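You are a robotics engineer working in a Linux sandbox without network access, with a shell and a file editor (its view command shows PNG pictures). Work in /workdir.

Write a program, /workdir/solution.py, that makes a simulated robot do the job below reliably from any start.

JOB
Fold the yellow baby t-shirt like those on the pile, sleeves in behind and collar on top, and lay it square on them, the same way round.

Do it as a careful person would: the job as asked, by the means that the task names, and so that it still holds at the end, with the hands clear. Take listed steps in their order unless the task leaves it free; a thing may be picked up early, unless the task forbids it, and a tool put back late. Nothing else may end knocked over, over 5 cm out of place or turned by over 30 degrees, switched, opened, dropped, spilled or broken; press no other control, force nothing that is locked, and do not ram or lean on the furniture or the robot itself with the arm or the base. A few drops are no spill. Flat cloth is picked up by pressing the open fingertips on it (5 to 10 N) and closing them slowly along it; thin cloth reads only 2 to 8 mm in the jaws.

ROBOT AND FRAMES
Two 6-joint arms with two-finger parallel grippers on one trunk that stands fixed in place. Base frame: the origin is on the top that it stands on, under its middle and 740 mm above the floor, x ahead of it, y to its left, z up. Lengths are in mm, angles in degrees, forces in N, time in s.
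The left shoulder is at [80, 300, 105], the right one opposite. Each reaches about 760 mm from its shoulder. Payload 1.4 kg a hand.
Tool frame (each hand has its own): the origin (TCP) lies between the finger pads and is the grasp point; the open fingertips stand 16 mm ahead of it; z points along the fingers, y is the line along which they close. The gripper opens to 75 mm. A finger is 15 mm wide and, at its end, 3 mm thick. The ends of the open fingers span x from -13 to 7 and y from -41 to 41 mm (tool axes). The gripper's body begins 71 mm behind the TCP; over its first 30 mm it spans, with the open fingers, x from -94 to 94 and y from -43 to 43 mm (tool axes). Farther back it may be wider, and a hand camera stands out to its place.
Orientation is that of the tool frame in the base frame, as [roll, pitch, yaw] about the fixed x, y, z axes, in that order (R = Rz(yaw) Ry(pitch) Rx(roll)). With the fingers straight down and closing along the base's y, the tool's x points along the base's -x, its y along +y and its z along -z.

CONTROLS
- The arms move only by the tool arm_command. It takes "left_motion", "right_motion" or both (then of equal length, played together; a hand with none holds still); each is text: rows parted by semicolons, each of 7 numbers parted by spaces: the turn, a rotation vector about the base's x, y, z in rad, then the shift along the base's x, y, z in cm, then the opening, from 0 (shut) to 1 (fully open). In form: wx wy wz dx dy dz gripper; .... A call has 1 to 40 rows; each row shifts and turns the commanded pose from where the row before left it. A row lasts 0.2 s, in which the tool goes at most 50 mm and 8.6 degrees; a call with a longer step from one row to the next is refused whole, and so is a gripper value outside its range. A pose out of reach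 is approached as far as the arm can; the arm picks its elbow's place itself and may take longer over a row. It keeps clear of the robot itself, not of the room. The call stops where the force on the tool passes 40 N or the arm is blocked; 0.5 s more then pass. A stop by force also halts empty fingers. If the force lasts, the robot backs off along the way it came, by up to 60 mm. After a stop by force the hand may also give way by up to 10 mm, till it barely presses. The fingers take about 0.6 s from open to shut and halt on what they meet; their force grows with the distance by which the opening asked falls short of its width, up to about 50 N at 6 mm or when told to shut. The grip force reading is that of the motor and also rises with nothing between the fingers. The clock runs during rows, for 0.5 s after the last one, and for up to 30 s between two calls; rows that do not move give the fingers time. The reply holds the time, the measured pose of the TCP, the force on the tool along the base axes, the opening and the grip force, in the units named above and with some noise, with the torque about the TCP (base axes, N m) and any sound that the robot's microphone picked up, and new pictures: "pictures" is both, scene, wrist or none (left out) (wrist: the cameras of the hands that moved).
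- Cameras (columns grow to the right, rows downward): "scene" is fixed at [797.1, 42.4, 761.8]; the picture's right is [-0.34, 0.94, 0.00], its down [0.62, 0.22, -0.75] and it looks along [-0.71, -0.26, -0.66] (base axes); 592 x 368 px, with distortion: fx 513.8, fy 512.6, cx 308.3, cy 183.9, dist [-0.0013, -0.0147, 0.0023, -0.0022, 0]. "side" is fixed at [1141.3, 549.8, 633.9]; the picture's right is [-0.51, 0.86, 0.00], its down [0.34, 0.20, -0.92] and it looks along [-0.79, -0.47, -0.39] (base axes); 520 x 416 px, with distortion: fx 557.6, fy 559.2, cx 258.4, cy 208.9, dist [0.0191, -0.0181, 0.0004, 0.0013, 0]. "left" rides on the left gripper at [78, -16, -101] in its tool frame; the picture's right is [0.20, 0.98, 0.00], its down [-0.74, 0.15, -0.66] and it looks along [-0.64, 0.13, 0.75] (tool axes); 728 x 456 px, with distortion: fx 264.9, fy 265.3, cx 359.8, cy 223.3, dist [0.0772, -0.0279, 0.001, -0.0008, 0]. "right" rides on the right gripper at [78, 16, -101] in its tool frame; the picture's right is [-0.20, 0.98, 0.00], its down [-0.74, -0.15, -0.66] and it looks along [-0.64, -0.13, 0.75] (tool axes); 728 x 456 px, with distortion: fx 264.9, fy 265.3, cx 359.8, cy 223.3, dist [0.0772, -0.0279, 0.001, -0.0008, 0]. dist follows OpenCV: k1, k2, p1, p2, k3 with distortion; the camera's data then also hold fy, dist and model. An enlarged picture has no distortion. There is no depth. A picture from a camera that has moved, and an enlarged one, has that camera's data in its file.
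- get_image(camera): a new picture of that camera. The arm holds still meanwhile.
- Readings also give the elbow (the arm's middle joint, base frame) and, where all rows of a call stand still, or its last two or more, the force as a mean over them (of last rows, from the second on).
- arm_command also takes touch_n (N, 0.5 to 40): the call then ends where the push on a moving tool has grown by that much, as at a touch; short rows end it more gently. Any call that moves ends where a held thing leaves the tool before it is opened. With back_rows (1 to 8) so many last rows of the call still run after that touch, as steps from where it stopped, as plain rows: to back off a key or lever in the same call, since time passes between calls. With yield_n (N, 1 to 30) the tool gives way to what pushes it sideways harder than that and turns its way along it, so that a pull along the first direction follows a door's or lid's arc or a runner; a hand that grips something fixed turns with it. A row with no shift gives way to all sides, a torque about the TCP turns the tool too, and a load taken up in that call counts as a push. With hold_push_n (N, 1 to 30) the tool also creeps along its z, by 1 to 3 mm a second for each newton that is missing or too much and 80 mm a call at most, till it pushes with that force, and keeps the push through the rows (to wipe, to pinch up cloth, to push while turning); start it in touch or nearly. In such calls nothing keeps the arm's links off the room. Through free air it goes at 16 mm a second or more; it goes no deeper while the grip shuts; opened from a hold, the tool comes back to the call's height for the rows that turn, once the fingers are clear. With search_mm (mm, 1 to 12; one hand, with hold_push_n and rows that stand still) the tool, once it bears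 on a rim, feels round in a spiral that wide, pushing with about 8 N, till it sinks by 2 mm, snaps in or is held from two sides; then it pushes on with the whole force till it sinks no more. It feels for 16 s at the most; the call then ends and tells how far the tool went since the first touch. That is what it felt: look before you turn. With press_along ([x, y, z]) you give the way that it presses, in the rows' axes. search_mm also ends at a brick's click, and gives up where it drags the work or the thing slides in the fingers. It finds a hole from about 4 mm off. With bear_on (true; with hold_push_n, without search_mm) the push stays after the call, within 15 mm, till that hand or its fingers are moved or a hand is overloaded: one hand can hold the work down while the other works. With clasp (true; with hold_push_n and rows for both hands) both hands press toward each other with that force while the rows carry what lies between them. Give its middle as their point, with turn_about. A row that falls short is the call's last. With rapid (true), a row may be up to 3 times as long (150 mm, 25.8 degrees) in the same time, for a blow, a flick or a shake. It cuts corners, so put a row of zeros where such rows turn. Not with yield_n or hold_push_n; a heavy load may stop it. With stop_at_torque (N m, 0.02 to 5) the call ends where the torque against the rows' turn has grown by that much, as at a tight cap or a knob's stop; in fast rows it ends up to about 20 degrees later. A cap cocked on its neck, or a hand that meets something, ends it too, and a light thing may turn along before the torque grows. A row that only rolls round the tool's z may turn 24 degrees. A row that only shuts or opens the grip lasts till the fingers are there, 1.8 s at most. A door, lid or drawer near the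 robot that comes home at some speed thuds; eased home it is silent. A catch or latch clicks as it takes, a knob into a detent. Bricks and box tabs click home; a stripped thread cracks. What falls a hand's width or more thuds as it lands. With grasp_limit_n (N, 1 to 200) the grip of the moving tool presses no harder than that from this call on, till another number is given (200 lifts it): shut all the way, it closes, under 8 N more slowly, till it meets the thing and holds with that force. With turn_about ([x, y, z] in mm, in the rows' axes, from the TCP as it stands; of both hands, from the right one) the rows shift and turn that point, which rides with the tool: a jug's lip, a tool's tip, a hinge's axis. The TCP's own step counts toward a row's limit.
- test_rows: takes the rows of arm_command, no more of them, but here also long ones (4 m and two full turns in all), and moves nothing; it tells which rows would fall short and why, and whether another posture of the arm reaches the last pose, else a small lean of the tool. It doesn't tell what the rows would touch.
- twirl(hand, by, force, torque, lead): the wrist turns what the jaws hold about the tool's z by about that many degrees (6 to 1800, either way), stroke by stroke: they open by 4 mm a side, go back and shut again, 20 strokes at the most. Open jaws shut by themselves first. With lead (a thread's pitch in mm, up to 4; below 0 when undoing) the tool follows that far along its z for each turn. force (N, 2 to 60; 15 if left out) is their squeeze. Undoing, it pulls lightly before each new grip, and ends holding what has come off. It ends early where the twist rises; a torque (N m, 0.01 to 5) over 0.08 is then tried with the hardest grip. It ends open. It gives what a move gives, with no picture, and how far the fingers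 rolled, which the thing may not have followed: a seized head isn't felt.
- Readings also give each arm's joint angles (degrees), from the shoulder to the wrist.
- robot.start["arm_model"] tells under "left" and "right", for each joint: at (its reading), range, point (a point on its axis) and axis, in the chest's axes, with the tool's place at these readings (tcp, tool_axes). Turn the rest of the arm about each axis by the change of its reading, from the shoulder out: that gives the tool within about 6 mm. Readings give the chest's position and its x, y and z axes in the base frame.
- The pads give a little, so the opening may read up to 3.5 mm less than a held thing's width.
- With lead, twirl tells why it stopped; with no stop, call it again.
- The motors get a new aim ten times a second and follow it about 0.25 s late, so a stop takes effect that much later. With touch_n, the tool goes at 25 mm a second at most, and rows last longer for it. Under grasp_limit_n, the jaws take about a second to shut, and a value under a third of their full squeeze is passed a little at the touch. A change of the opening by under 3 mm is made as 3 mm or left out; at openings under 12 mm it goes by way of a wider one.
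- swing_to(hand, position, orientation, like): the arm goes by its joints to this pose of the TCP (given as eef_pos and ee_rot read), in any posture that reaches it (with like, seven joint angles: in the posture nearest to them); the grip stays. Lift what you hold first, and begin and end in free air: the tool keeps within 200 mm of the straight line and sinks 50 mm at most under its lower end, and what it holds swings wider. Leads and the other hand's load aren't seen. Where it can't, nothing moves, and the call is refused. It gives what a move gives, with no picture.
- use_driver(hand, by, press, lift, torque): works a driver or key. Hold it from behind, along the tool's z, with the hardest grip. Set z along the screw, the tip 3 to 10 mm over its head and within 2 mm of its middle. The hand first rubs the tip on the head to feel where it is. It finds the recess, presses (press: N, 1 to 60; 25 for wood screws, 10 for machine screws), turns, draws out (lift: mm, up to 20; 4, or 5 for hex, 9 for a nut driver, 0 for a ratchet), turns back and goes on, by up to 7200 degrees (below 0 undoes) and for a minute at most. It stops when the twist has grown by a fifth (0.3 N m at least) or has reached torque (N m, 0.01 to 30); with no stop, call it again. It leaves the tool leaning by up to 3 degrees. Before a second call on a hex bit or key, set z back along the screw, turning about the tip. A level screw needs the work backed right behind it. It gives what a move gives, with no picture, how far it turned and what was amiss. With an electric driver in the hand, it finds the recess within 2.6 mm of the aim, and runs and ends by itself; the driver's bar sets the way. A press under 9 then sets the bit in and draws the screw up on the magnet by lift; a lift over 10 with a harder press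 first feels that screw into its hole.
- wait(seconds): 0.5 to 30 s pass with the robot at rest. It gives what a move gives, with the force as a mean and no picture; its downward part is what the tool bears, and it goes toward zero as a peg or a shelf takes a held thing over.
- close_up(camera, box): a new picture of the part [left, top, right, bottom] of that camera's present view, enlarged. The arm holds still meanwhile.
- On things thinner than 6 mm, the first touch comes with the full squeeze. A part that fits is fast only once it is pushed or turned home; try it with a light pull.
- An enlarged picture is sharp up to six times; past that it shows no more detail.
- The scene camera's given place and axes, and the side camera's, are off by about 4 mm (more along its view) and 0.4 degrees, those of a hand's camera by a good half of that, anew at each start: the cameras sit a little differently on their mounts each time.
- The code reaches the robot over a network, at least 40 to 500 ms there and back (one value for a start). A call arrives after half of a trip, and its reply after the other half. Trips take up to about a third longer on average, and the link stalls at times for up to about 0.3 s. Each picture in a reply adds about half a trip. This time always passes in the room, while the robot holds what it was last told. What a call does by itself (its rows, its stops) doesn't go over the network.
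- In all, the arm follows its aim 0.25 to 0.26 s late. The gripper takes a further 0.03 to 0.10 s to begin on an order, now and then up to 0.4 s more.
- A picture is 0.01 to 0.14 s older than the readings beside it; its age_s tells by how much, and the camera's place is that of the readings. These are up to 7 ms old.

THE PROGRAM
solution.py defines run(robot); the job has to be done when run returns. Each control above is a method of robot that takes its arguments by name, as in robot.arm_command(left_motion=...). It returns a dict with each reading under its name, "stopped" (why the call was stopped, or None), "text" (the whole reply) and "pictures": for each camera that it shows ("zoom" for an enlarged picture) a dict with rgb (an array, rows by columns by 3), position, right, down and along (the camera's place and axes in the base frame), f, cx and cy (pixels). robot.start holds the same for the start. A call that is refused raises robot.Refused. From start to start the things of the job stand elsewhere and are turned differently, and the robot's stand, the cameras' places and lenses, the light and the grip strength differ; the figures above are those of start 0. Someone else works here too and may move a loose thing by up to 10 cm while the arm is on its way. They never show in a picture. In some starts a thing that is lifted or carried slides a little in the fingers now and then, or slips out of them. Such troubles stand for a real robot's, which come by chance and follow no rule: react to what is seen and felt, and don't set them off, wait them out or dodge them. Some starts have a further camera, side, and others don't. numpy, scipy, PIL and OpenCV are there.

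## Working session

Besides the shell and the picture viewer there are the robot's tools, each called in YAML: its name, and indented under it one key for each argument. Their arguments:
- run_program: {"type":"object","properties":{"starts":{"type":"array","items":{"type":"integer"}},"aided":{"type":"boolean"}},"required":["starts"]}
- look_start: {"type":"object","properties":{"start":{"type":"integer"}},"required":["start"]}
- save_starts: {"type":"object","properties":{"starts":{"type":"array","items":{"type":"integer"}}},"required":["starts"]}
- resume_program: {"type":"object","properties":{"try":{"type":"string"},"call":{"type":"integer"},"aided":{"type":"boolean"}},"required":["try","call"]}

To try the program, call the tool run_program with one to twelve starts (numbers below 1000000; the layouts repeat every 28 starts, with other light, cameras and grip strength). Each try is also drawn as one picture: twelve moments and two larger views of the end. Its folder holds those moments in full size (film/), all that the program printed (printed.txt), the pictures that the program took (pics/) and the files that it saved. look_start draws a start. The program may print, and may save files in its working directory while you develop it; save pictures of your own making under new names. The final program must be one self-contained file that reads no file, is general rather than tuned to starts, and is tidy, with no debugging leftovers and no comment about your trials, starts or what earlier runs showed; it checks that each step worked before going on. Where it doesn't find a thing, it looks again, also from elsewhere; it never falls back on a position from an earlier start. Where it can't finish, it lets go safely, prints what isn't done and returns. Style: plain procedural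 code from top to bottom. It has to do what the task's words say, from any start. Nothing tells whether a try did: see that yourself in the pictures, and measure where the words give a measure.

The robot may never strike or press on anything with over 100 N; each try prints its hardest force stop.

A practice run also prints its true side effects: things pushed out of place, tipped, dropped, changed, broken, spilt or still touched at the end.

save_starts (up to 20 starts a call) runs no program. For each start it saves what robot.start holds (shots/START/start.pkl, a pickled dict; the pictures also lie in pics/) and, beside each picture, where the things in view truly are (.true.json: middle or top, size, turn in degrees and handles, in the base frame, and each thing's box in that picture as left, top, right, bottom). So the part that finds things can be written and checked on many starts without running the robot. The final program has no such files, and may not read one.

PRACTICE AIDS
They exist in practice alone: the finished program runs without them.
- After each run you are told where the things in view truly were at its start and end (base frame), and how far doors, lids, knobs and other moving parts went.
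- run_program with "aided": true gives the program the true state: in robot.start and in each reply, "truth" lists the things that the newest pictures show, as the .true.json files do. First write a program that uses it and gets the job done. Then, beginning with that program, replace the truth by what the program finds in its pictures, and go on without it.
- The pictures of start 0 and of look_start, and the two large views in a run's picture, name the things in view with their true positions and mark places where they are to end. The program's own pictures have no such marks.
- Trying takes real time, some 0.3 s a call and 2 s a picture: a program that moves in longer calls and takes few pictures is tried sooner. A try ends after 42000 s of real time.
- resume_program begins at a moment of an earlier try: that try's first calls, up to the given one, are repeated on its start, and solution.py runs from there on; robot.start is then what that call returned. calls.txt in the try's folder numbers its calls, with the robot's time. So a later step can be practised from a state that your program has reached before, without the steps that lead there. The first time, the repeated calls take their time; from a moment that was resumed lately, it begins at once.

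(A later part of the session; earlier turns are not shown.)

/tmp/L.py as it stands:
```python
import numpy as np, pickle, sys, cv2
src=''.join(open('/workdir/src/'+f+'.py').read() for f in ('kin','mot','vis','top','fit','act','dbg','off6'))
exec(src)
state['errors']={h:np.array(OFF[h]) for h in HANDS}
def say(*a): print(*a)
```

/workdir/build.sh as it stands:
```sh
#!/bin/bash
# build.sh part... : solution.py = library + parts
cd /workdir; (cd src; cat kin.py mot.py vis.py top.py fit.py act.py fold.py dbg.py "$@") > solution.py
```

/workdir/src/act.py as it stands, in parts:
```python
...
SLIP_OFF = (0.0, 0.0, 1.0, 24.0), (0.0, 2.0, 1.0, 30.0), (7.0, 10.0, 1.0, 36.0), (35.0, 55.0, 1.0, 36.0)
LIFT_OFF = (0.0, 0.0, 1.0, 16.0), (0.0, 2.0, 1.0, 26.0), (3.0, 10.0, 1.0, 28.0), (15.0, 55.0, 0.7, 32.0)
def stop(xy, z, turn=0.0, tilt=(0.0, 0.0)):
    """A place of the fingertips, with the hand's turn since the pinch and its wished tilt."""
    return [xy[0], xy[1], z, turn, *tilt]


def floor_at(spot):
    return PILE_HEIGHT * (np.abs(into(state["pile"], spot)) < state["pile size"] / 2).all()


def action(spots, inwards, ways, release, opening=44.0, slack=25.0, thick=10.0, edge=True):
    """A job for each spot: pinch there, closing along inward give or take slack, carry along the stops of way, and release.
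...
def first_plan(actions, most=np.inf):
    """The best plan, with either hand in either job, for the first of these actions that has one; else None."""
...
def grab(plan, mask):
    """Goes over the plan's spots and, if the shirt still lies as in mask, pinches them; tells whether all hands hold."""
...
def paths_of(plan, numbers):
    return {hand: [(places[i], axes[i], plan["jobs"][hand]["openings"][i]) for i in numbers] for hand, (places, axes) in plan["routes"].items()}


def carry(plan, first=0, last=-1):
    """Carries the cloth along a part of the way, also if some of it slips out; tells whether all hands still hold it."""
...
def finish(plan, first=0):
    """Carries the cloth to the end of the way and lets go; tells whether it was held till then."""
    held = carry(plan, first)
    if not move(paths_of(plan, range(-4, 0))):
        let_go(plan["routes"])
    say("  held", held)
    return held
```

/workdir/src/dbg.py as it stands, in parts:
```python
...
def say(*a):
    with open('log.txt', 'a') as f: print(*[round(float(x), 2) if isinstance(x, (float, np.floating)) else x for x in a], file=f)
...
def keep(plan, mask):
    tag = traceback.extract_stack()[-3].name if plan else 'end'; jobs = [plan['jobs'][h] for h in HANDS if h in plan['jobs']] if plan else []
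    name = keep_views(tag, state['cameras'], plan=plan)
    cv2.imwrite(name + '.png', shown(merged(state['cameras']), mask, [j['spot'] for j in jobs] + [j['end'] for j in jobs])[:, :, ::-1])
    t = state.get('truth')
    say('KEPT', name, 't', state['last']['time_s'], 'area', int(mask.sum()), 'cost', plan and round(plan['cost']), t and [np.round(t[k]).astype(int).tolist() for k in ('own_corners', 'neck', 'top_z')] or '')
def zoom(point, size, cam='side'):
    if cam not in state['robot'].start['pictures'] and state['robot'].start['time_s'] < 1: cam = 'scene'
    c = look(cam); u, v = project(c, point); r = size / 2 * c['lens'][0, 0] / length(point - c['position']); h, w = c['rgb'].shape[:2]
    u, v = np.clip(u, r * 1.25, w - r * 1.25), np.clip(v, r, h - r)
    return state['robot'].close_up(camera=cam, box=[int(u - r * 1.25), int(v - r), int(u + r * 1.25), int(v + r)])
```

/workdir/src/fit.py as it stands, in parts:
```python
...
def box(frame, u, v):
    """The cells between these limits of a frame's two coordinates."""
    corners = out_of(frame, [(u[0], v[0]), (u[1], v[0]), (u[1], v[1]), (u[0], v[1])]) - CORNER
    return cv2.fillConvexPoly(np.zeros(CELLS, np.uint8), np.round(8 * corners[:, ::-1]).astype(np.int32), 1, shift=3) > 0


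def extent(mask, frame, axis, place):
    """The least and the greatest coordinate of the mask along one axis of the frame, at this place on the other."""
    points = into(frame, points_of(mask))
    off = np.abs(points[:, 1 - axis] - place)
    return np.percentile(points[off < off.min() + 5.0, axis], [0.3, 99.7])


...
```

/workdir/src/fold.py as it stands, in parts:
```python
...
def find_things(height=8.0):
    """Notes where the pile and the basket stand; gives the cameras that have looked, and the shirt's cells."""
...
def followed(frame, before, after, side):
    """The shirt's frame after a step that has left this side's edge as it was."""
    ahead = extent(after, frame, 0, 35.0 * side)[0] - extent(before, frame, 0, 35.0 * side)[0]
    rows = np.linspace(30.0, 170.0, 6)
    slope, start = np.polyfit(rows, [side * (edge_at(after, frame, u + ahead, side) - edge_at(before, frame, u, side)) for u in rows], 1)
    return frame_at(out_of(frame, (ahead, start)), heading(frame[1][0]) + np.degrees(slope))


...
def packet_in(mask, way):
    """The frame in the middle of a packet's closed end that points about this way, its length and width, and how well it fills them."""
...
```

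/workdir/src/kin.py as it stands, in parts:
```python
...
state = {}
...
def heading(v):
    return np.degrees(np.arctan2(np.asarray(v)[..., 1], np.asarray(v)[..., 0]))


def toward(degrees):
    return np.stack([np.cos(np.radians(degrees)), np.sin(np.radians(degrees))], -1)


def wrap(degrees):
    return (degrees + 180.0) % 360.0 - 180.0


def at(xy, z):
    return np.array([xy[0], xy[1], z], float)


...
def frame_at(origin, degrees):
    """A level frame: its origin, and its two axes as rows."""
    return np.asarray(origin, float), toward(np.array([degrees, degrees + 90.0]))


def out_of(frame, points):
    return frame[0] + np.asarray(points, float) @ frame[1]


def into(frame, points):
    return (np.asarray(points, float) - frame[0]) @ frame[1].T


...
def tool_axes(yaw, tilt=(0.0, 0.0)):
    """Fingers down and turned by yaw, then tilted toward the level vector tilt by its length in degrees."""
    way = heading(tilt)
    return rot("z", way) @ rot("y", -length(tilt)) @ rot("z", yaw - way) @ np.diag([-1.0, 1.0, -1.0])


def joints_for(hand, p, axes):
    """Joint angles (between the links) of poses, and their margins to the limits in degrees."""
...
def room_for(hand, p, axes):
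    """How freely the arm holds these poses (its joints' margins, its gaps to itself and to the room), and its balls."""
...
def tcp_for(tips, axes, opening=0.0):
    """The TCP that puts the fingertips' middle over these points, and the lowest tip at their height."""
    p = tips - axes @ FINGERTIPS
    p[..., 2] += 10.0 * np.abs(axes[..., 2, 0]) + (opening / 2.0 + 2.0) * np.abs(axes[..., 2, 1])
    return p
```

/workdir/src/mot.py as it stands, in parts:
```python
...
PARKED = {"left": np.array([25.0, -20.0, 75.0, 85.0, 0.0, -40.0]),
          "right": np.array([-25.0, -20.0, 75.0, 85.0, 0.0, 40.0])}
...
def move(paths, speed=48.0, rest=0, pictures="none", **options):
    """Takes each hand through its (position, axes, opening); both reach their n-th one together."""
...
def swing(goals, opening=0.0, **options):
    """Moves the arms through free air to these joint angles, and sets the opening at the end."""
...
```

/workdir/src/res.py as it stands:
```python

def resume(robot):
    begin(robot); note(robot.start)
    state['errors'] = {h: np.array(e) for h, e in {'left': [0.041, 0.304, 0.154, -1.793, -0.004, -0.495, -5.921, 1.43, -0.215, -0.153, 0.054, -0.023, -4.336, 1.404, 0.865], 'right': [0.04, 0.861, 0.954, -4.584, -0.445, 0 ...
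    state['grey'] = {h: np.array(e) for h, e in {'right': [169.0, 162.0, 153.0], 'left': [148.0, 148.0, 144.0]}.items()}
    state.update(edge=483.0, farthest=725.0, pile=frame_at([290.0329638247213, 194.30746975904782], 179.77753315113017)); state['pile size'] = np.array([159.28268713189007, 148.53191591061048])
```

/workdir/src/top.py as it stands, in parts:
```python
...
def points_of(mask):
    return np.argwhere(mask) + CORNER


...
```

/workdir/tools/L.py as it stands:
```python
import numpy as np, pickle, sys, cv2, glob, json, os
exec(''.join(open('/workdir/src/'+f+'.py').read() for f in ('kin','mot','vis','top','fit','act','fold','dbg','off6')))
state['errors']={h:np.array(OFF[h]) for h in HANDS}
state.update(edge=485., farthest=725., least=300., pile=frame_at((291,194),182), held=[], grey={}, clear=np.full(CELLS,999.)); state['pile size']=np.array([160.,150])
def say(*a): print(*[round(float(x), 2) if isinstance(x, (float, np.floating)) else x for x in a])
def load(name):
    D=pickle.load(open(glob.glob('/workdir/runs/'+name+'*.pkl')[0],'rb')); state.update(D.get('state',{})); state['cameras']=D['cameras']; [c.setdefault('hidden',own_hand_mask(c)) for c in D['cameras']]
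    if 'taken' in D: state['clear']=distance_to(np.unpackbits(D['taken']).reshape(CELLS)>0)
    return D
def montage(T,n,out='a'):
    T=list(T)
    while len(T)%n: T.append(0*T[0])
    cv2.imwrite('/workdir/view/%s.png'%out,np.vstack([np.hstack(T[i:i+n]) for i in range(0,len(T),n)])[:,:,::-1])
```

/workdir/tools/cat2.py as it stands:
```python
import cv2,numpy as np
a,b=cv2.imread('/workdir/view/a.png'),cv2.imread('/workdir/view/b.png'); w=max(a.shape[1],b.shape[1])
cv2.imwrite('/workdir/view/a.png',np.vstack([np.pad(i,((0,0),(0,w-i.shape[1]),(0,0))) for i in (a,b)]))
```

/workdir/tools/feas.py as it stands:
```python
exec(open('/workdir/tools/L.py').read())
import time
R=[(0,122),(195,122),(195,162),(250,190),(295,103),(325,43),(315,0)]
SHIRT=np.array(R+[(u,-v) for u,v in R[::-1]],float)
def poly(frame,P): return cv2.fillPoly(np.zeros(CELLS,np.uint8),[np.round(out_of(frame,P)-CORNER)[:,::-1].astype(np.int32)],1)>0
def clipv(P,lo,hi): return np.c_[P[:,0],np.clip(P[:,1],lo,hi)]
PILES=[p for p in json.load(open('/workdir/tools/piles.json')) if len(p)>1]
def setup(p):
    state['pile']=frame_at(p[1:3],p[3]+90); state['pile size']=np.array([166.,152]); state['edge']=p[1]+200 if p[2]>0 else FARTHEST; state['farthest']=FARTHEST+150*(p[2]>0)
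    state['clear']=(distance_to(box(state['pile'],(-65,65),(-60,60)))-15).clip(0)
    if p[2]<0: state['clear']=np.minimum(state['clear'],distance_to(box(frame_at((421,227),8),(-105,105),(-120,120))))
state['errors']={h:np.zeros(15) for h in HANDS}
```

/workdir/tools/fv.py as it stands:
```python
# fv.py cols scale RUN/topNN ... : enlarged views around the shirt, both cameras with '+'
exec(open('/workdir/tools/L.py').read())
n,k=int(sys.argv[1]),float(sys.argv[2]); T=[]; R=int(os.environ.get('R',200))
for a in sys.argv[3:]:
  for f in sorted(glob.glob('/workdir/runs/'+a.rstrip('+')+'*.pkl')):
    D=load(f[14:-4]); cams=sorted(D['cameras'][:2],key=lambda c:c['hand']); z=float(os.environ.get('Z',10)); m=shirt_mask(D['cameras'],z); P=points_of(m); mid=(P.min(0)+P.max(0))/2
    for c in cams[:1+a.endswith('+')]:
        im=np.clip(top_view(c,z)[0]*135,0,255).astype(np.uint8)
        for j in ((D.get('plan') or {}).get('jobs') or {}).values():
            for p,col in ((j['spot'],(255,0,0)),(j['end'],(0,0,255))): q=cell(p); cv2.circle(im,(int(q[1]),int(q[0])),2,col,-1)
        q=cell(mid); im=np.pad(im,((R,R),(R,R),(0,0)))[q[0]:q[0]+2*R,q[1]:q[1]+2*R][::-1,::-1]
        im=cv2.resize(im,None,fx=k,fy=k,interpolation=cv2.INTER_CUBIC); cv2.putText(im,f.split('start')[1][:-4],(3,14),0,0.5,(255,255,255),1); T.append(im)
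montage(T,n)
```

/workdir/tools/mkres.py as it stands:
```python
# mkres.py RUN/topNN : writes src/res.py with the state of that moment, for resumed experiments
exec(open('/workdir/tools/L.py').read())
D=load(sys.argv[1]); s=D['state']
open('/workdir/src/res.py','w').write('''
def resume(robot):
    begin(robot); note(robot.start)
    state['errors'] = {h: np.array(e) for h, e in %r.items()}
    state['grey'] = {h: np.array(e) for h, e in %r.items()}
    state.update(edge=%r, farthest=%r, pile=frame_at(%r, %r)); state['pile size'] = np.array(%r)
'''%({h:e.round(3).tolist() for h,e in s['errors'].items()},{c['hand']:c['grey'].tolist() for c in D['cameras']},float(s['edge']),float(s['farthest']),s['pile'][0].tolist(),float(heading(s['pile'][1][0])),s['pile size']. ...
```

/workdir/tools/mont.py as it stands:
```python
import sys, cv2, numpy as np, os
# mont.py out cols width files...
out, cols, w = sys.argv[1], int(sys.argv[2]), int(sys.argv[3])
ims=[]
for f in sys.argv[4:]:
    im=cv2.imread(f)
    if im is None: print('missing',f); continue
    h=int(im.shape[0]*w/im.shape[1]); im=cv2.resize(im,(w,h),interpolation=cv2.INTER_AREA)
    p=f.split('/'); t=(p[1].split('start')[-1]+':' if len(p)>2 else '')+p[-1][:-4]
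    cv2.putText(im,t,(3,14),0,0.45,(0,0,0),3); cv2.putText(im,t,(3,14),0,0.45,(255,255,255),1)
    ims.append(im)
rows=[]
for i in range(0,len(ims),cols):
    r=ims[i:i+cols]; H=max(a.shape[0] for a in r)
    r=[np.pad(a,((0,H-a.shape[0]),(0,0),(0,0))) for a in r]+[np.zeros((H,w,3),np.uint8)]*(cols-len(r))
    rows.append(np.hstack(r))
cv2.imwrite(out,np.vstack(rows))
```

```bash
cd /workdir; cat /tmp/f3.py; cat > src/e25.py <<'E'

def zlays(mask, frame, goal):
    turn = wrap(heading(goal[1][0]) - heading(frame[1][0]) + 180.0)
    corners = extent(mask, frame, 1, 280.0) + [24.0, -24.0]
    spots = out_of(frame, [(extent(mask, frame, 0, v)[1] - 24.0, v) for v in corners])
    floor = floor_at(goal[0])
    for hover in (75.0, 60.0, 45.0, 30.0, 15.0):
        way = [(out_of(frame, (u, corners.mean())), z, 0.0, 0.0) for u, z in ((270.0, 90.0), (190.0, 230.0), (110.0, 335.0))]
        way += [(out_of(goal, (a, 0.0)), floor + z, turn, tilt) for a, z, tilt in (
            (hover, 325.0, 0.0), (hover, 295.0, 0.0), (0.0, 260.0, 0.0), (-60.0, 200.0, 0.0), (-75.0, 150.0, 0.0), (-20.0, 128.0, 10.0), (30.0, 90.0, 20.0), (58.0, 60.0, 30.0), (62.0, 38.0, 35.0))]
        ways = [[stop(xy + v * toward(heading(frame[1][1]) + turned), z, turned, -tilt * goal[1][0]) for xy, z, turned, tilt in way]
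                for v in corners - corners.mean()]
        yield action(spots, [-frame[1][0]] * 2, ways, LIFT_OFF, opening=44.0, slack=30.0, thick=14.0)
E
cat > /tmp/f5.py <<'E'
exec(open('/workdir/tools/feas.py').read()); exec(open('/workdir/src/e25.py').read())
for p in PILES[int(sys.argv[1])::2]:
    if p[2]<0: continue
    setup(p); f=frame_at((135,-55),0); m=poly(f,clipv(SHIRT,-74,74)); r=None
    for i,a in enumerate(zlays(m,f,state['pile'])):
        pl=first_plan([a])
        if pl: r=(i,round(pl['cost'])); break
    print(p,r,flush=True)
E
export OPENBLAS_NUM_THREADS=1; python3 /tmp/f5.py 0 & python3 /tmp/f5.py 1; wait
```

```text
exec(open('/workdir/tools/feas.py').read())
from multiprocessing import Pool
def one(p):
    setup(p); fp=folding_place(); out=[p[:4]]; ims=[]
    packet=frame_at(out_of(fp,(153,0)),0); mask=box(packet,(0,172),(-77,77))
    t=time.time(); plan=first_plan(turnings(mask,packet,172,state['pile'],True))
    hov=lambda plan: plan and (round(plan['cost']), into(state['pile'],np.mean([j['stops'][j['marks'][3],:2] for j in plan['jobs'].values()],0)).round()[0])
    out+=['flip',hov(plan),round(time.time()-t)]
    if plan:
        packet=frame_at(out_of(state['pile'],(-86,20)),heading(state['pile'][1][0])); mask=box(packet,(0,172),(-77,77))
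        out+=['relay',hov(first_plan(turnings(mask,packet,172,state['pile'],False)))]
    else:
        for way in (100.,125.0, 150.0, 175.0):
            goal=frame_at((300.0, lane(110.0)), way); t=time.time()
            plan=first_plan(itertools.islice(turnings(mask,packet,172,goal,True),2)); pk=frame_at(out_of(goal,(-86,0)),way)
            h=first_plan(haulings(pk,172,state['pile']))
            out+=['\n   ',way,goal[0],plan and round(plan['cost']),h and (round(h['cost']),h['jobs']['right']['stops'][h['jobs']['right']['marks'],:3].round().astype(int).tolist()),round(time.time()-t)]
    return out
with Pool(4) as P:
    for o in P.imap(one,PILES): print(*o)
[0, 265, 149, 90] (0, 47)
[1, 275, 183, 97] (0, 74)
[3, 320, 184, 92] (0, 32)
[2, 259, 213, 91] (2, 136)
[5, 239, 199, 91] (3, 160)
[9, 288, 192, 90] (0, 47)
[4, 232, 225, 95] None
[6, 275, 166, 95] (0, 46)
[8, 270, 173, 87] (0, 173)
[11, 244, 263, 98] (4, 257)
[13, 300, 166, 94] (0, 31)
[15, 287, 167, 95] (0, 36)
[10, 223, 217, 90] None
[17, 270, 141, 95] (0, 43)
[21, 306, 208, 90] (0, 34)
[12, 224, 141, 90] (1, 155)
[16, 300, 190, 89] (0, 34)
[18, 275, 144, 87] (0, 33)
[24, 276, 258, 96] (2, 86)
[26, 328, 161, 92] (0, 32)
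[20, 302, 163, 85] (0, 32)
[22, 279, 180, 96] (0, 43)
[25, 237, 199, 90] (3, 169)
[27, 252, 256, 95] (3, 202)
```

```bash
cd /workdir; cat > /tmp/f6.py <<'E'
exec(open('/workdir/tools/feas.py').read())
# for the left hand: greatest tilt toward the robot at (a, z), any sideways lean
for p in PILES:
    if p[2]<0: continue
    setup(p); g=state['pile']; out=[]
    for a,z in ((110,110),(90,110),(70,110),(50,110),(30,110),(70,190),(30,190),(-50,28)):
        T,Ln,Y=np.meshgrid(np.arange(-30,80,2.),np.arange(-10,60,4.),[90,-90],indexing='ij')
        tilt=T[...,None]*g[1][0]+Ln[...,None]*g[1][1]
        axes=tool_axes(heading(g[1][0])+Y,tilt); tips=np.broadcast_to(at(out_of(g,(a,-52)),40+z),T.shape+(3,))
        r=room_for('left',tcp_for(tips,axes),axes)[0].min(-1); ok=(r>3)&(Ln>8)
        out.append('%d,%d:%s'%(a,z,(int(T[ok].min()),int(T[ok].max())) if ok.any() else '-'))
    print(p,*out)
E
python3 /tmp/f6.py
```

```text
[0, 265, 149, 90] 110,110:(-22, -4) 90,110:(-30, -2) 70,110:(-30, 0) 50,110:(-30, 0) 30,110:(-30, 2) 70,190:(-30, -20) 30,190:(-30, -18) -50,28:(-30, 22)
[1, 275, 183, 97] 110,110:(-24, -8) 90,110:(-30, -6) 70,110:(-30, -4) 50,110:(-30, -2) 30,110:(-30, 0) 70,190:(-30, -22) 30,190:(-30, -20) -50,28:(-30, 20)
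[2, 259, 213, 91] 110,110:- 90,110:(-30, -22) 70,110:(-30, -16) 50,110:(-30, -12) 30,110:(-30, -8) 70,190:- 30,190:(-30, -28) -50,28:(-30, 18)
[3, 320, 184, 92] 110,110:(-30, -6) 90,110:(-30, -4) 70,110:(-30, -2) 50,110:(-30, -2) 30,110:(-30, 0) 70,190:(-30, -22) 30,190:(-30, -18) -50,28:(-30, 16)
[4, 232, 225, 95] 110,110:- 90,110:- 70,110:(-28, -26) 50,110:(-30, -20) 30,110:(-30, -14) 70,190:- 30,190:- -50,28:(-30, 20)
[5, 239, 199, 91] 110,110:- 90,110:(-26, -24) 70,110:(-30, -18) 50,110:(-30, -12) 30,110:(-30, -10) 70,190:- 30,190:(-30, -30) -50,28:(-30, 20)
[6, 275, 166, 95] 110,110:(-20, -4) 90,110:(-30, -2) 70,110:(-30, 0) 50,110:(-30, 0) 30,110:(-30, 2) 70,190:(-30, -20) 30,190:(-30, -18) -50,28:(-30, 22)
[8, 270, 173, 87] 110,110:(-30, -14) 90,110:(-30, -10) 70,110:(-30, -8) 50,110:(-30, -6) 30,110:(-30, -4) 70,190:(-30, -28) 30,190:(-30, -24) -50,28:(-30, 18)
[9, 288, 192, 90] 110,110:(-30, -14) 90,110:(-30, -10) 70,110:(-30, -8) 50,110:(-30, -6) 30,110:(-30, -4) 70,190:(-30, -28) 30,190:(-30, -24) -50,28:(-30, 16)
[10, 223, 217, 90] 110,110:- 90,110:- 70,110:- 50,110:(-30, -22) 30,110:(-30, -16) 70,190:- 30,190:- -50,28:(-30, 20)
[11, 244, 263, 98] 110,110:- 90,110:- 70,110:(-30, -30) 50,110:(-30, -22) 30,110:(-30, -16) 70,190:- 30,190:- -50,28:(-30, 18)
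[12, 224, 141, 90] 110,110:- 90,110:(-12, -2) 70,110:(-20, -2) 50,110:(-28, 0) 30,110:(-30, 0) 70,190:(-30, -18) 30,190:(-30, -18) -50,28:(-30, 24)
[13, 300, 166, 94] 110,110:(-30, -2) 90,110:(-30, 0) 70,110:(-30, 0) 50,110:(-30, 2) 30,110:(-30, 2) 70,190:(-30, -18) 30,190:(-30, -16) -50,28:(-30, 20)
[15, 287, 167, 95] 110,110:(-26, -2) 90,110:(-30, -2) 70,110:(-30, 0) 50,110:(-30, 0) 30,110:(-30, 2) 70,190:(-30, -20) 30,190:(-30, -16) -50,28:(-30, 20)
[16, 300, 190, 89] 110,110:(-30, -12) 90,110:(-30, -8) 70,110:(-30, -6) 50,110:(-30, -4) 30,110:(-30, -4) 70,190:(-30, -26) 30,190:(-30, -22) -50,28:(-30, 16)
[17, 270, 141, 95] 110,110:(-14, 4) 90,110:(-22, 4) 70,110:(-30, 6) 50,110:(-30, 6) 30,110:(-30, 6) 70,190:(-30, -12) 30,190:(-30, -12) -50,28:(-30, 24)
[18, 275, 144, 87] 110,110:(-30, -4) 90,110:(-30, -2) 70,110:(-30, -2) 50,110:(-30, 0) 30,110:(-30, 0) 70,190:(-30, -20) 30,190:(-30, -18) -50,28:(-30, 20)
[20, 302, 163, 85] 110,110:(-30, -8) 90,110:(-30, -6) 70,110:(-30, -4) 50,110:(-30, -2) 30,110:(-30, -2) 70,190:(-30, -24) 30,190:(-30, -20) -50,28:(-30, 14)
[21, 306, 208, 90] 110,110:(-30, -14) 90,110:(-30, -10) 70,110:(-30, -8) 50,110:(-30, -6) 30,110:(-30, -4) 70,190:(-30, -28) 30,190:(-30, -24) -50,28:(-30, 14)
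[22, 279, 180, 96] 110,110:(-26, -6) 90,110:(-30, -4) 70,110:(-30, -4) 50,110:(-30, -2) 30,110:(-30, 0) 70,190:(-30, -22) 30,190:(-30, -20) -50,28:(-30, 20)
[24, 276, 258, 96] 110,110:- 90,110:(-30, -24) 70,110:(-30, -18) 50,110:(-30, -12) 30,110:(-30, -10) 70,190:- 30,190:(-30, -30) -50,28:(-30, 16)
[25, 237, 199, 90] 110,110:- 90,110:(-26, -26) 70,110:(-30, -18) 50,110:(-30, -14) 30,110:(-30, -10) 70,190:- 30,190:(-30, -30) -50,28:(-30, 20)
[26, 328, 161, 92] 110,110:(-30, 0) 90,110:(-30, 0) 70,110:(-30, 2) 50,110:(-30, 2) 30,110:(-30, 2) 70,190:(-30, -18) 30,190:(-30, -16) -50,28:(-30, 16)
[27, 252, 256, 95] 110,110:- 90,110:- 70,110:(-30, -26) 50,110:(-30, -18) 30,110:(-30, -14) 70,190:- 30,190:- -50,28:(-30, 18)
```

```bash
cd /workdir
python3 tools/mkres.py 053_start1/top07; cat > src/e26.py <<'E'

STAND_OFF = (0.0, 2.0, 1.0, 0.0), (0.0, 6.0, 1.0, 0.0), (0.0, 20.0, 1.0, 0.0), (0.0, 70.0, 1.0, 0.0)

def slide(mask, spots, ends):
    plan = first_plan([action(spots, ends - spots, [[stop(end, 0.0)] for end in ends], STAND_OFF, 0.0, slack=90.0, edge=False)])
    routes = plan["routes"]; keep(plan, mask)
    swing({**PARKED, **{hand: joints_for(hand, places[0], axes[0])[0] for hand, (places, axes) in routes.items()}})
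    move(paths_of(plan, [1])); move(paths_of(plan, [2]))
    move(paths_of(plan, [2, 2, 2, 2, -5]), speed=12.0, hold_push_n=5.0, press_along=[0, 0, -1])
    move(paths_of(plan, [-2, -1]))

def top_folds(mask, frame):
    chest, hem = extent(mask, frame, 1, 270.0), extent(mask, frame, 1, 30.0)
    ahead = max(165.0 - frame[0][0], 0.0)
    for inset in (24.0, 17.0):
        spots, ways = [], []
        for v in chest + [inset, -inset]:
            start, end = extent(mask, frame, 0, v)[1] - 24.0, 13.0
            spots.append(out_of(frame, (start, v)))
            arch = [(0.01, 0.16, 0.0), (0.14, 0.4, 0.0), (0.5, 0.47, 5.0), (0.78, 0.39, 15.0), (0.94, 0.26, 25.0), (1.0, 0.12, 35.0)]
            ways.append([stop(out_of(frame, (ahead + start + share * (end - start), v + share * (hem - chest).mean())),
                              rise * (start - end), 0.0, tilt * frame[1][0]) for share, rise, tilt in arch])
        yield action(spots, [-frame[1][0]] * 2, ways, LIFT_OFF, opening=44.0, slack=30.0, thick=16.0)

def liftings(mask, packet, long, goal, grip=100.0, thick=55.0):
    turn = wrap(heading(goal[1][0]) - heading(packet[1][0]))
    sides = extent(mask, packet, 1, grip) + [30.0, -30.0]
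    spots, floor = out_of(packet, [(grip, v) for v in sides]), floor_at(goal[0])
    a = grip - long / 2
    way = [(out_of(packet, (grip - 25.0, 0.0)), 80.0, 0.0, 0.0), (out_of(packet, (grip - 50.0, 0.0)), floor + 125.0, 0.0, 0.0)]
    way += [(out_of(goal, (a - back, 0.0)), floor + z, turn, tilt) for back, z, tilt in ((45.0, 125.0, 10.0), (30.0, 80.0, 20.0), (8.0, 45.0, 30.0), (0.0, 22.0, 35.0))]
    ways = [[stop(xy + v * toward(heading(packet[1][1]) + turned), z, turned, -np.sign(v) * tilt * goal[1][1]) for xy, z, turned, tilt in way] for v in sides]
    yield action(spots, [packet[1][1], -packet[1][1]], ways, SLIP_OFF, opening=56.0, slack=10.0, thick=thick)

def transfer(way):
    cameras, mask = find_things(18.0); packet, size, fill = packet_in(mask, way); say("PACKET", packet[0], heading(packet[1][0]), size, fill)
    zoom(at(points_of(mask).mean(0), 20), 220)
    plan = first_plan(liftings(mask, packet, size[0], state["pile"]))
    if grab(plan, mask):
        zoom(at(points_of(mask).mean(0), 40), 220)
        carry(plan, 0, 3); zoom(at(state["pile"][0], 100), 260); finish(plan, 3)
    cameras, mask = find_things(58.0); keep(None, mask); zoom(at(state["pile"][0], 50), 200)
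    say("RESULT", np.percentile(into(state["pile"], points_of(mask)), [0.2, 99.8], axis=0).T.ravel())

def run(robot):
    resume(robot); frame = frame_at((156.0, -55.0), 0.3)
    cameras, mask = find_things(9.0)
    spots = out_of(frame, [(110.0, 0.0)])
    slide(mask, spots, spots - [55.0, 0.0])
    before, mask = mask, find_things(9.0)[1]; frame = followed(frame, before, mask, 1.0); say("SLID", frame[0], heading(frame[1][0]))
    plan = first_plan(top_folds(mask, frame))
    if plan and grab(plan, mask): finish(plan)
    else: return keep(None, mask)
    transfer(heading(frame[1][0]) + 180.0)
E
cat > /tmp/f7.py <<'E'
exec(open('/workdir/tools/feas.py').read()); exec(open('/workdir/src/e26.py').read())
for p in PILES[int(sys.argv[1])::2]:
    if p[2]<0: continue
    setup(p); f=frame_at((min(state['edge']-365,130),-55),0); m=poly(f,clipv(SHIRT,-74,74))
    a=first_plan(top_folds(m,f))
    pk=frame_at((315,-55),180); b=first_plan(liftings(box(pk,(0,172),(-77,77)),pk,172,state['pile']))
    print(p,a and round(a['cost']),b and round(b['cost']),flush=True)
E
export OPENBLAS_NUM_THREADS=1; python3 /tmp/f7.py 0 & python3 /tmp/f7.py 1; wait
```

```text
[0, 265, 149, 90] 32 26
[1, 275, 183, 97] 36 34
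[2, 259, 213, 91] 35 67
[3, 320, 184, 92] 39 29
[4, 232, 225, 95] 37 69
[5, 239, 199, 91] 34 23
[6, 275, 166, 95] 36 26
[9, 288, 192, 90] 40 53
[8, 270, 173, 87] 34 41
[11, 244, 263, 98] 35 37
[10, 223, 217, 90] 35 71
[13, 300, 166, 94] 39 18
[12, 224, 141, 90] 37 28
[15, 287, 167, 95] 44 17
[16, 300, 190, 89] 39 21
[17, 270, 141, 95] 34 20
[18, 275, 144, 87] 36 9
[21, 306, 208, 90] 39 16
[20, 302, 163, 85] 39 15
[24, 276, 258, 96] 31 66
[22, 279, 180, 96] 35 33
[26, 328, 161, 92] 39 39
[25, 237, 199, 90] 33 20
[27, 252, 256, 95] 34 22
```

```bash
cd /workdir; ./build.sh res.py e26.py; PLACE=156,-55 SCENE=4 timeout 900 python3 tools/mock.py 1; cut -c1-200 /tmp/mock/log.txt | tail -40
```

```text
WARN call 13 ('left', 'self') (8, 7, array([425., -19.,  35.]))
WARN call 14 arms (3, -3, array([407., -24., 120.]), array([411., -88., 118.]))
mock 1 t 66 held 31 calls 26
  t7.6 real0 n18 l [365  12 431] lag[0 0 0] F[0 0 0] w0.0/10 | r [ 353 -158  387] lag[0 0 0] F[0 0 0] w0.0/10  
  pile [261. 178.] -172.5 [162. 150.]
KEPT top01_run t 7.6 area 42789 cost 0 [[[156, 20, 2], [156, -177, 2], [406, 20, 2], [406, -245, 2]], [477, -104, 2], 10]
  t9.9 real1 n8 l [266 -54  75] lag[0 0 0] F[0 0 0] w0.0/10 | r [ 323 -392  278] lag[0 0 0] F[0 0 0] w0.0/10  
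  t11.0 real1 n2 l [266 -54  24] lag[0 0 0] F[0 0 0] w0.0/10  
  t11.9 real1 n1 l [266 -54   0] lag[0 0 0] F[0 0 0] w0.0/10  
  t14.4 real1 n9 l [211 -54   0] lag[ 0  0 -5] F[0 0 0] w4.0/10 PUSH 
  t15.7 real1 n3 l [211 -54  75] lag[ 0  0 -5] F[0 0 0] w4.0/10  
  t19.0 real1 n13 l [318 300 372] lag[ 0  0 -5] F[0 0 0] w4.0/10 | r [ 223 -536  402] lag[0 0 0] F[0 0 0] w4.0/10  
  t23.3 real1 n18 l [365  12 434] lag[ 0  0 -2] F[0 0 0] w4.0/10 | r [ 353 -158  387] lag[0 0 0] F[0 0 0] w4.0/10  
  pile [260. 178.] -172.4 [162. 150.]
SLID [156. -56.] -0.29
KEPT top02_run t 23.3 area 26048 cost 42 [[[156, 18, 2], [156, -128, 2], [406, 18, 2], [406, -128, 2]], [477, -104, 2], 10]
  t26.4 real4 n12 l [452 -18  90] lag[ 0  0 -1] F[0 0 0] w44.0/10 | r [451 -75  88] lag[0 0 0] F[0 0 0] w44.0/10  
  gone [12  9] 400 679
  t27.5 real4 n2 r [451 -75  37] lag[0 0 0] F[0 0 0] w44.0/10 | l [452 -18  38] lag[ 0  0 -1] F[0 0 0] w44.0/10  
  t28.6 real4 n2 r [451 -75   7] lag[0 0 0] F[0 0 0] w44.0/10 | l [452 -18   8] lag[ 0  0 -1] F[0 0 0] w44.0/10  
  t31.1 real4 n9 r [430 -79   7] lag[ 0  0 -5] F[0 0 0] w4.0/10 | l [432 -22   8] lag[ 0  0 -5] F[0 0 0] w4.0/10 PUSH 
  t34.6 real4 n14 r [178 -82  38] lag[ 0  0 -5] F[0 0 0] w4.0/10 | l [178 -27  43] lag[ 0  0 -5] F[0 0 0] w4.0/10  
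  t36.1 real4 n4 r [163 -82 103] lag[ 0  0 -5] F[0 0 0] w32.0/10 | l [163 -27 101] lag[ 0  0 -5] F[0 0 0] w32.0/10  
  held True
  t40.2 real4 n17 l [318 300 372] lag[ 0  0 -5] F[0 0 0] w0.0/10 | r [ 224 -536  407] lag[ 0  0 -5] F[0 0 0] w0.0/10  
  t44.5 real4 n18 l [365  12 434] lag[ 0  0 -2] F[0 0 0] w0.0/10 | r [ 353 -158  390] lag[ 0  0 -2] F[0 0 0] w0.0/10  
  pile [260. 178.] -172.62 [162. 150.]
PACKET [459. -52.] -179.81 [130.  91.] 0.96
KEPT top03_transfer t 44.5 area 11349 cost 86 [[[323, 22, 2], [323, -132, 2], [406, 22, 2], [406, -132, 2]], [477, -104, 2], 10]
  t47.2 real5 n10 l [354  -9 131] lag[ 0  0 -1] F[0 0 0] w56.0/10 | r [360 -96 132] lag[ 0  0 -1] F[0 0 0] w56.0/10  
  gone [-9  0] 304 424
  t48.3 real5 n2 l [356  -9  78] lag[ 0  0 -1] F[0 0 0] w56.0/10 | r [360 -96  81] lag[ 0  0 -1] F[0 0 0] w56.0/10  
  t49.6 real5 n3 l [356  -9   9] lag[ 0  0 -1] F[0 0 0] w56.0/10 | r [360 -96  12] lag[ 0  0 -1] F[0 0 0] w56.0/10  
  t52.3 real5 n10 l [360 -32   9] lag[ 0  0 -5] F[0 0 0] w4.0/10 | r [358 -72  12] lag[ 0  0 -5] F[0 0 0] w4.0/10 PUSH 
  t55.4 real5 n12 l [269 194 174] lag[ 0  0 -5] F[0 0 0] w4.0/10 | r [273 164 171] lag[ 0  0 -5] F[0 0 0] w4.0/10  
  t56.7 real5 n3 l [224 189  69] lag[ 0  0 -5] F[0 0 0] w4.0/10 | r [228 158  69] lag[ 0  0 -5] F[0 0 0] w4.0/10  
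  t58.4 real5 n5 l [219 223 133] lag[ 0  0 -5] F[0 0 0] w36.0/10 | r [232 123 134] lag[ 0  0 -5] F[0 0 0] w36.0/10  
  held True
  t61.9 real5 n14 l [318 300 372] lag[ 0  0 -5] F[0 0 0] w0.0/10 | r [ 224 -536  407] lag[ 0  0 -5] F[0 0 0] w0.0/10  
  t66.2 real6 n18 l [365  12 434] lag[ 0  0 -3] F[0 0 0] w0.0/10 | r [ 353 -158  390] lag[ 0  0 -3] F[0 0 0] w0.0/10  
  pile [261. 178.] -172.59 [162. 150.]
KEPT top04_end t 66.2 area 7475 cost None [[[323, 22, 2], [323, -132, 2], [406, 22, 2], [406, -132, 2]], [477, -104, 2], 10]
RESULT [-154.  -31.  209.  281.]
```

resume_program:
  try: "053_start1"
  call: 61
  aided: true

```text
start 1: the program ran to its end; ended at 318 s after 34 calls; force stops 0; side effects: none; picture: runs/054_start1/film.png
truly, at the start (base frame, mm): baby t-shirt middle [275.0, -188.0, 28.0], its own corners (two of the hem, then the upper outer ends) [[289.0, -161.0, 1.0], [252.0, -150.0, 1.0], [228.0, -229.0, 1.0], [308.0, -94.0, 24.0]], the middle of its top edge [350.0, -219.0, 8.0], 25% lying open; folded baby t-shirt middle [275.0, 183.0, 30.0], turned 97.0 degrees; folded baby t-shirt middle [278.0, 181.0, 10.0], turned 94.0 degrees
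truly, at the end (base frame, mm): baby t-shirt middle [306.0, 169.0, 59.0], its own corners (two of the hem, then the upper outer ends) [[248.0, 130.0, 46.0], [320.0, 128.0, 41.0], [269.0, 245.0, 43.0], [325.0, 83.0, 45.0]], the middle of its top edge [198.0, 165.0, 42.0], 31% lying open
```

```bash
cd /workdir; cut -c1-220 runs/054_start1/log.txt; python3 tools/mont.py view/b.png 4 370 runs/054_*/pics/*zoom.png; R=185 Z=15 python3 tools/fv.py 4 1.0 054_start1/top; python3 tools/cat2.py
```

```text
  t232.0 real809 n12 l [318 308 367] lag[ 1 -9  1] F[0 1 2] w0.0/34 | r [ 222 -537  405] lag[ 1  1 -3] F[ 0  0 -3] w0.0/38  
  t237.3 real817 n18 l [356  13 427] lag[ 7 -2  4] F[-1  1 -2] w0.0/35 | r [ 356 -161  387] lag[-3  3  0] F[ 1 -1  2] w0.0/38  
  pile [277. 182.] -174.13 [161. 150.]
KEPT top01_run t 237.3 area 51317 cost 0 [[[166, -107, 26], [163, -22, 20], [372, -9, 19], [417, -123, 17]], [485, -54, 2], 40]
  t241.2 real821 n8 l [263 -55  75] lag[2 0 0] F[0 1 0] w0.0/34 | r [ 327 -382  279] lag[-4 -9 -2] F[0 0 2] w0.0/38  
  t242.7 real823 n2 l [263 -50  26] lag[ 3 -4 -2] F[0 0 2] w0.0/34  
  t243.9 real825 n1 l [262 -50   2] lag[ 4 -4 -2] F[0 1 1] w0.0/34  
  t246.7 real842 n9 l [214 -53  -3] lag[-3 -2 -5] F[ 4 -2  7] w0.0/34 PUSH 
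  t248.3 real854 n3 l [214 -55  68] lag[-3  0  2] F[ 0  0 -1] w0.0/34  
  t251.9 real863 n13 l [317 303 368] lag[ 2 -3  0] F[-1  1 -1] w0.0/34 | r [ 228 -536  407] lag[-5  0 -5] F[ 0  0 -1] w0.0/38  
  t257.2 real870 n18 l [365  14 433] lag[ 0 -2 -2] F[-2  0 -2] w0.0/34 | r [ 353 -159  386] lag[1 0 2] F[ 0 -1  2] w0.0/38  
  pile [278. 182.] -173.65 [161. 151.]
SLID [114. -52.] -1.51
KEPT top02_run t 257.2 area 51340 cost 30 [[[122, -106, 26], [118, -20, 21], [327, -12, 19], [372, -122, 18]], [442, -56, 2], 39]
  t262.9 real880 n14 l [426   1  89] lag[ 4  0 -3] F[-1  2  1] w44.4/0 | r [ 438 -103   90] lag[ 0 -3 -3] F[-5 -1 -2] w44.2/0  
  gone [3 0] 178 178
  t264.9 real882 n2 r [ 433 -106   39] lag[ 4  0 -3] F[0 0 1] w44.2/0 | l [423   3  34] lag[ 6 -2  1] F[ 3 -2  1] w44.4/0  
  t266.3 real886 n2 r [ 437 -106   11] lag[ 3  0 -5] F[-1 -1  1] w44.2/0 | l [432  -1   7] lag[ 3  0 -2] F[-1  0  1] w44.4/0  
  t269.0 real910 n9 r [ 422 -104   -3] lag[-2 -8 -5] F[4 1 9] w3.6/5 | l [419  -6  -2] lag[-4  4 -5] F[ 3  0 11] w4.2/11 PUSH 
  t272.8 real948 n14 r [ 170 -103   35] lag[ 6 -6  1] F[1 2 1] w2.2/50 | l [172   1  33] lag[6 0 5] F[ 0 -5  0] w3.6/8  
  t274.6 real966 n4 r [ 165 -102  100] lag[-3 -8  0] F[ 0  0 -1] w31.8/0 | l [168  -6  99] lag[-4  7  0] F[ 0  1 -1] w31.8/0  
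  held True
  t279.1 real975 n17 l [321 298 366] lag[-2  2  1] F[ 1 -1 -3] w0.0/38 | r [ 226 -534  394] lag[-3 -2  7] F[-1  0 -3] w0.0/38  
  t284.4 real981 n18 l [362  13 428] lag[ 3 -1  3] F[-2  2 -4] w0.0/38 | r [ 349 -160  383] lag[4 1 4] F[0 0 1] w0.0/38  
  pile [279. 183.] -173.11 [161. 151.]
PACKET [311. -60.] 176.46 [180. 176.] 0.91
KEPT top03_transfer t 284.4 area 28694 cost 16 [[[185, -103, 20], [192, -13, 12], [238, -13, 19], [284, -154, 6]], [130, -51, 3], 51]
  t290.5 real990 n10 l [210  22 128] lag[2 5 0] F[ 1 -3  1] w56.0/0 | r [ 206 -133  127] lag[ 3 -3  0] F[-1  0  1] w56.0/0  
  gone [-12  -3] 243 409
  t292.4 real992 n2 l [210  31  76] lag[ 2 -4  1] F[ 0 -2  1] w56.0/0 | r [ 202 -140   78] lag[ 7  4 -2] F[0 1 1] w56.0/0  
  t294.1 real997 n3 l [213  27   8] lag[ 1 -4  1] F[0 0 1] w56.0/0 | r [ 211 -134    9] lag[ 4  1 -2] F[0 0 2] w56.0/0  
  t297.1 real1033 n10 l [217   2   0] lag[-1 -2 -5] F[-2  6 17] w4.0/50 | r [ 206 -113   -2] lag[ 7  4 -5] F[ 1 -4 13] w7.2/10 PUSH 
  t302.0 real1111 n11 l [309 240 164] lag[-2  0  3] F[ 2 -1  0] w4.0/50 | r [325 136 171] lag[-5 -3 -2] F[0 0 2] w6.8/7  
  t305.1 real1159 n3 l [262 237  61] lag[ 0 -3  3] F[ 0 -1  2] w4.0/49 | r [276 123  61] lag[-1  4  4] F[3 3 1] w6.8/7  
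  t307.1 real1183 n5 l [267 273 125] lag[-9 -4  3] F[ 0 -1 -2] w35.8/0 | r [287  94 129] lag[-7 -1  1] F[ 0  0 -1] w35.8/0  
  held True
  t310.5 real1198 n12 l [322 302 368] lag[-3 -2 -1] F[ 1 -1 -3] w0.0/39 | r [ 225 -539  402] lag[-2  3 -1] F[0 0 2] w0.0/38  
  t315.7 real1205 n18 l [365  11 431] lag[-1  1  0] F[-3  2 -4] w0.0/38 | r [ 351 -160  383] lag[2 2 4] F[ 2 -1  3] w0.0/38  
KEPT top04_end t 315.7 area 27043 cost None [[[248, 130, 46], [320, 128, 41], [269, 245, 43], [325, 83, 45]], [198, 165, 42], 102]
RESULT [-92.  83. -73. 106.]
```

View /workdir/view/a.png

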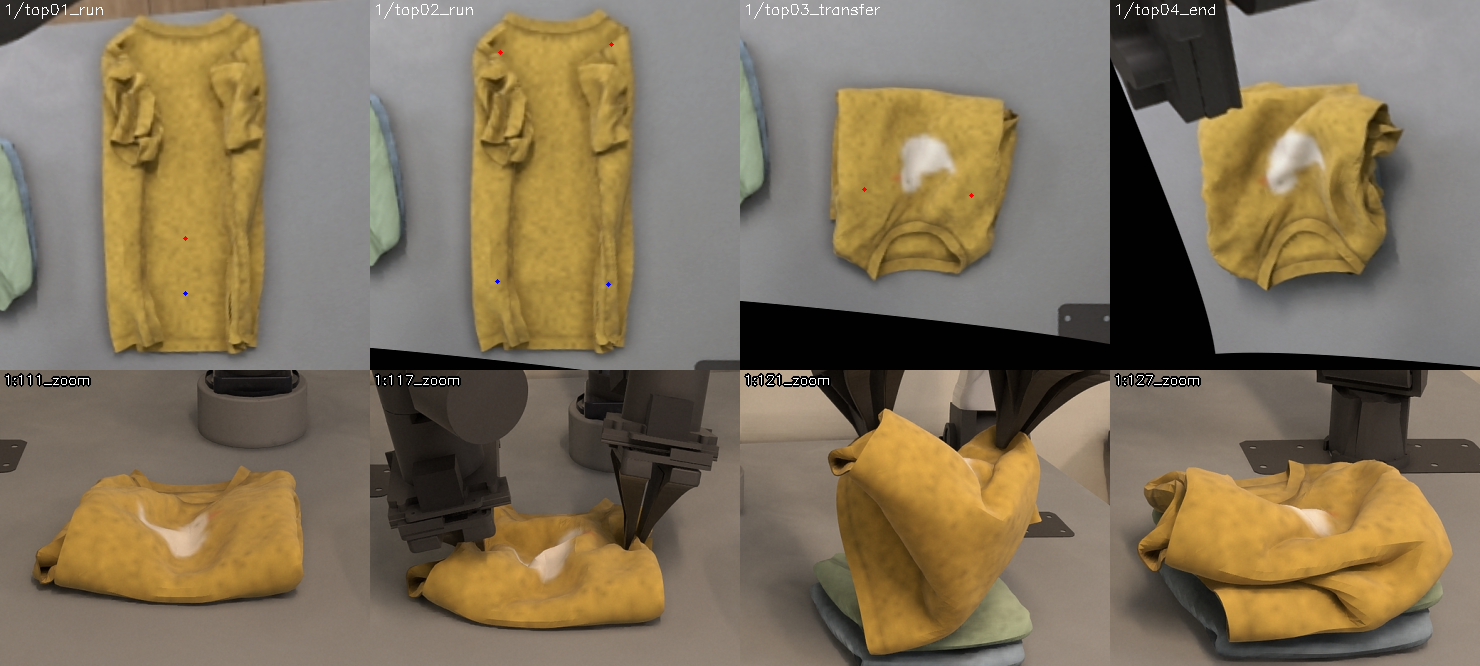

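```bash
cd /workdir
R=215 Z=10 python3 tools/fv.py 4 0.9 053_start{0/top13,1/top05,11/top06,11/top14,12/top05,12/top15,14/top12,14/top21,18/top21,2/top05,2/top17,4/top05}
```

```text
(no output)
```

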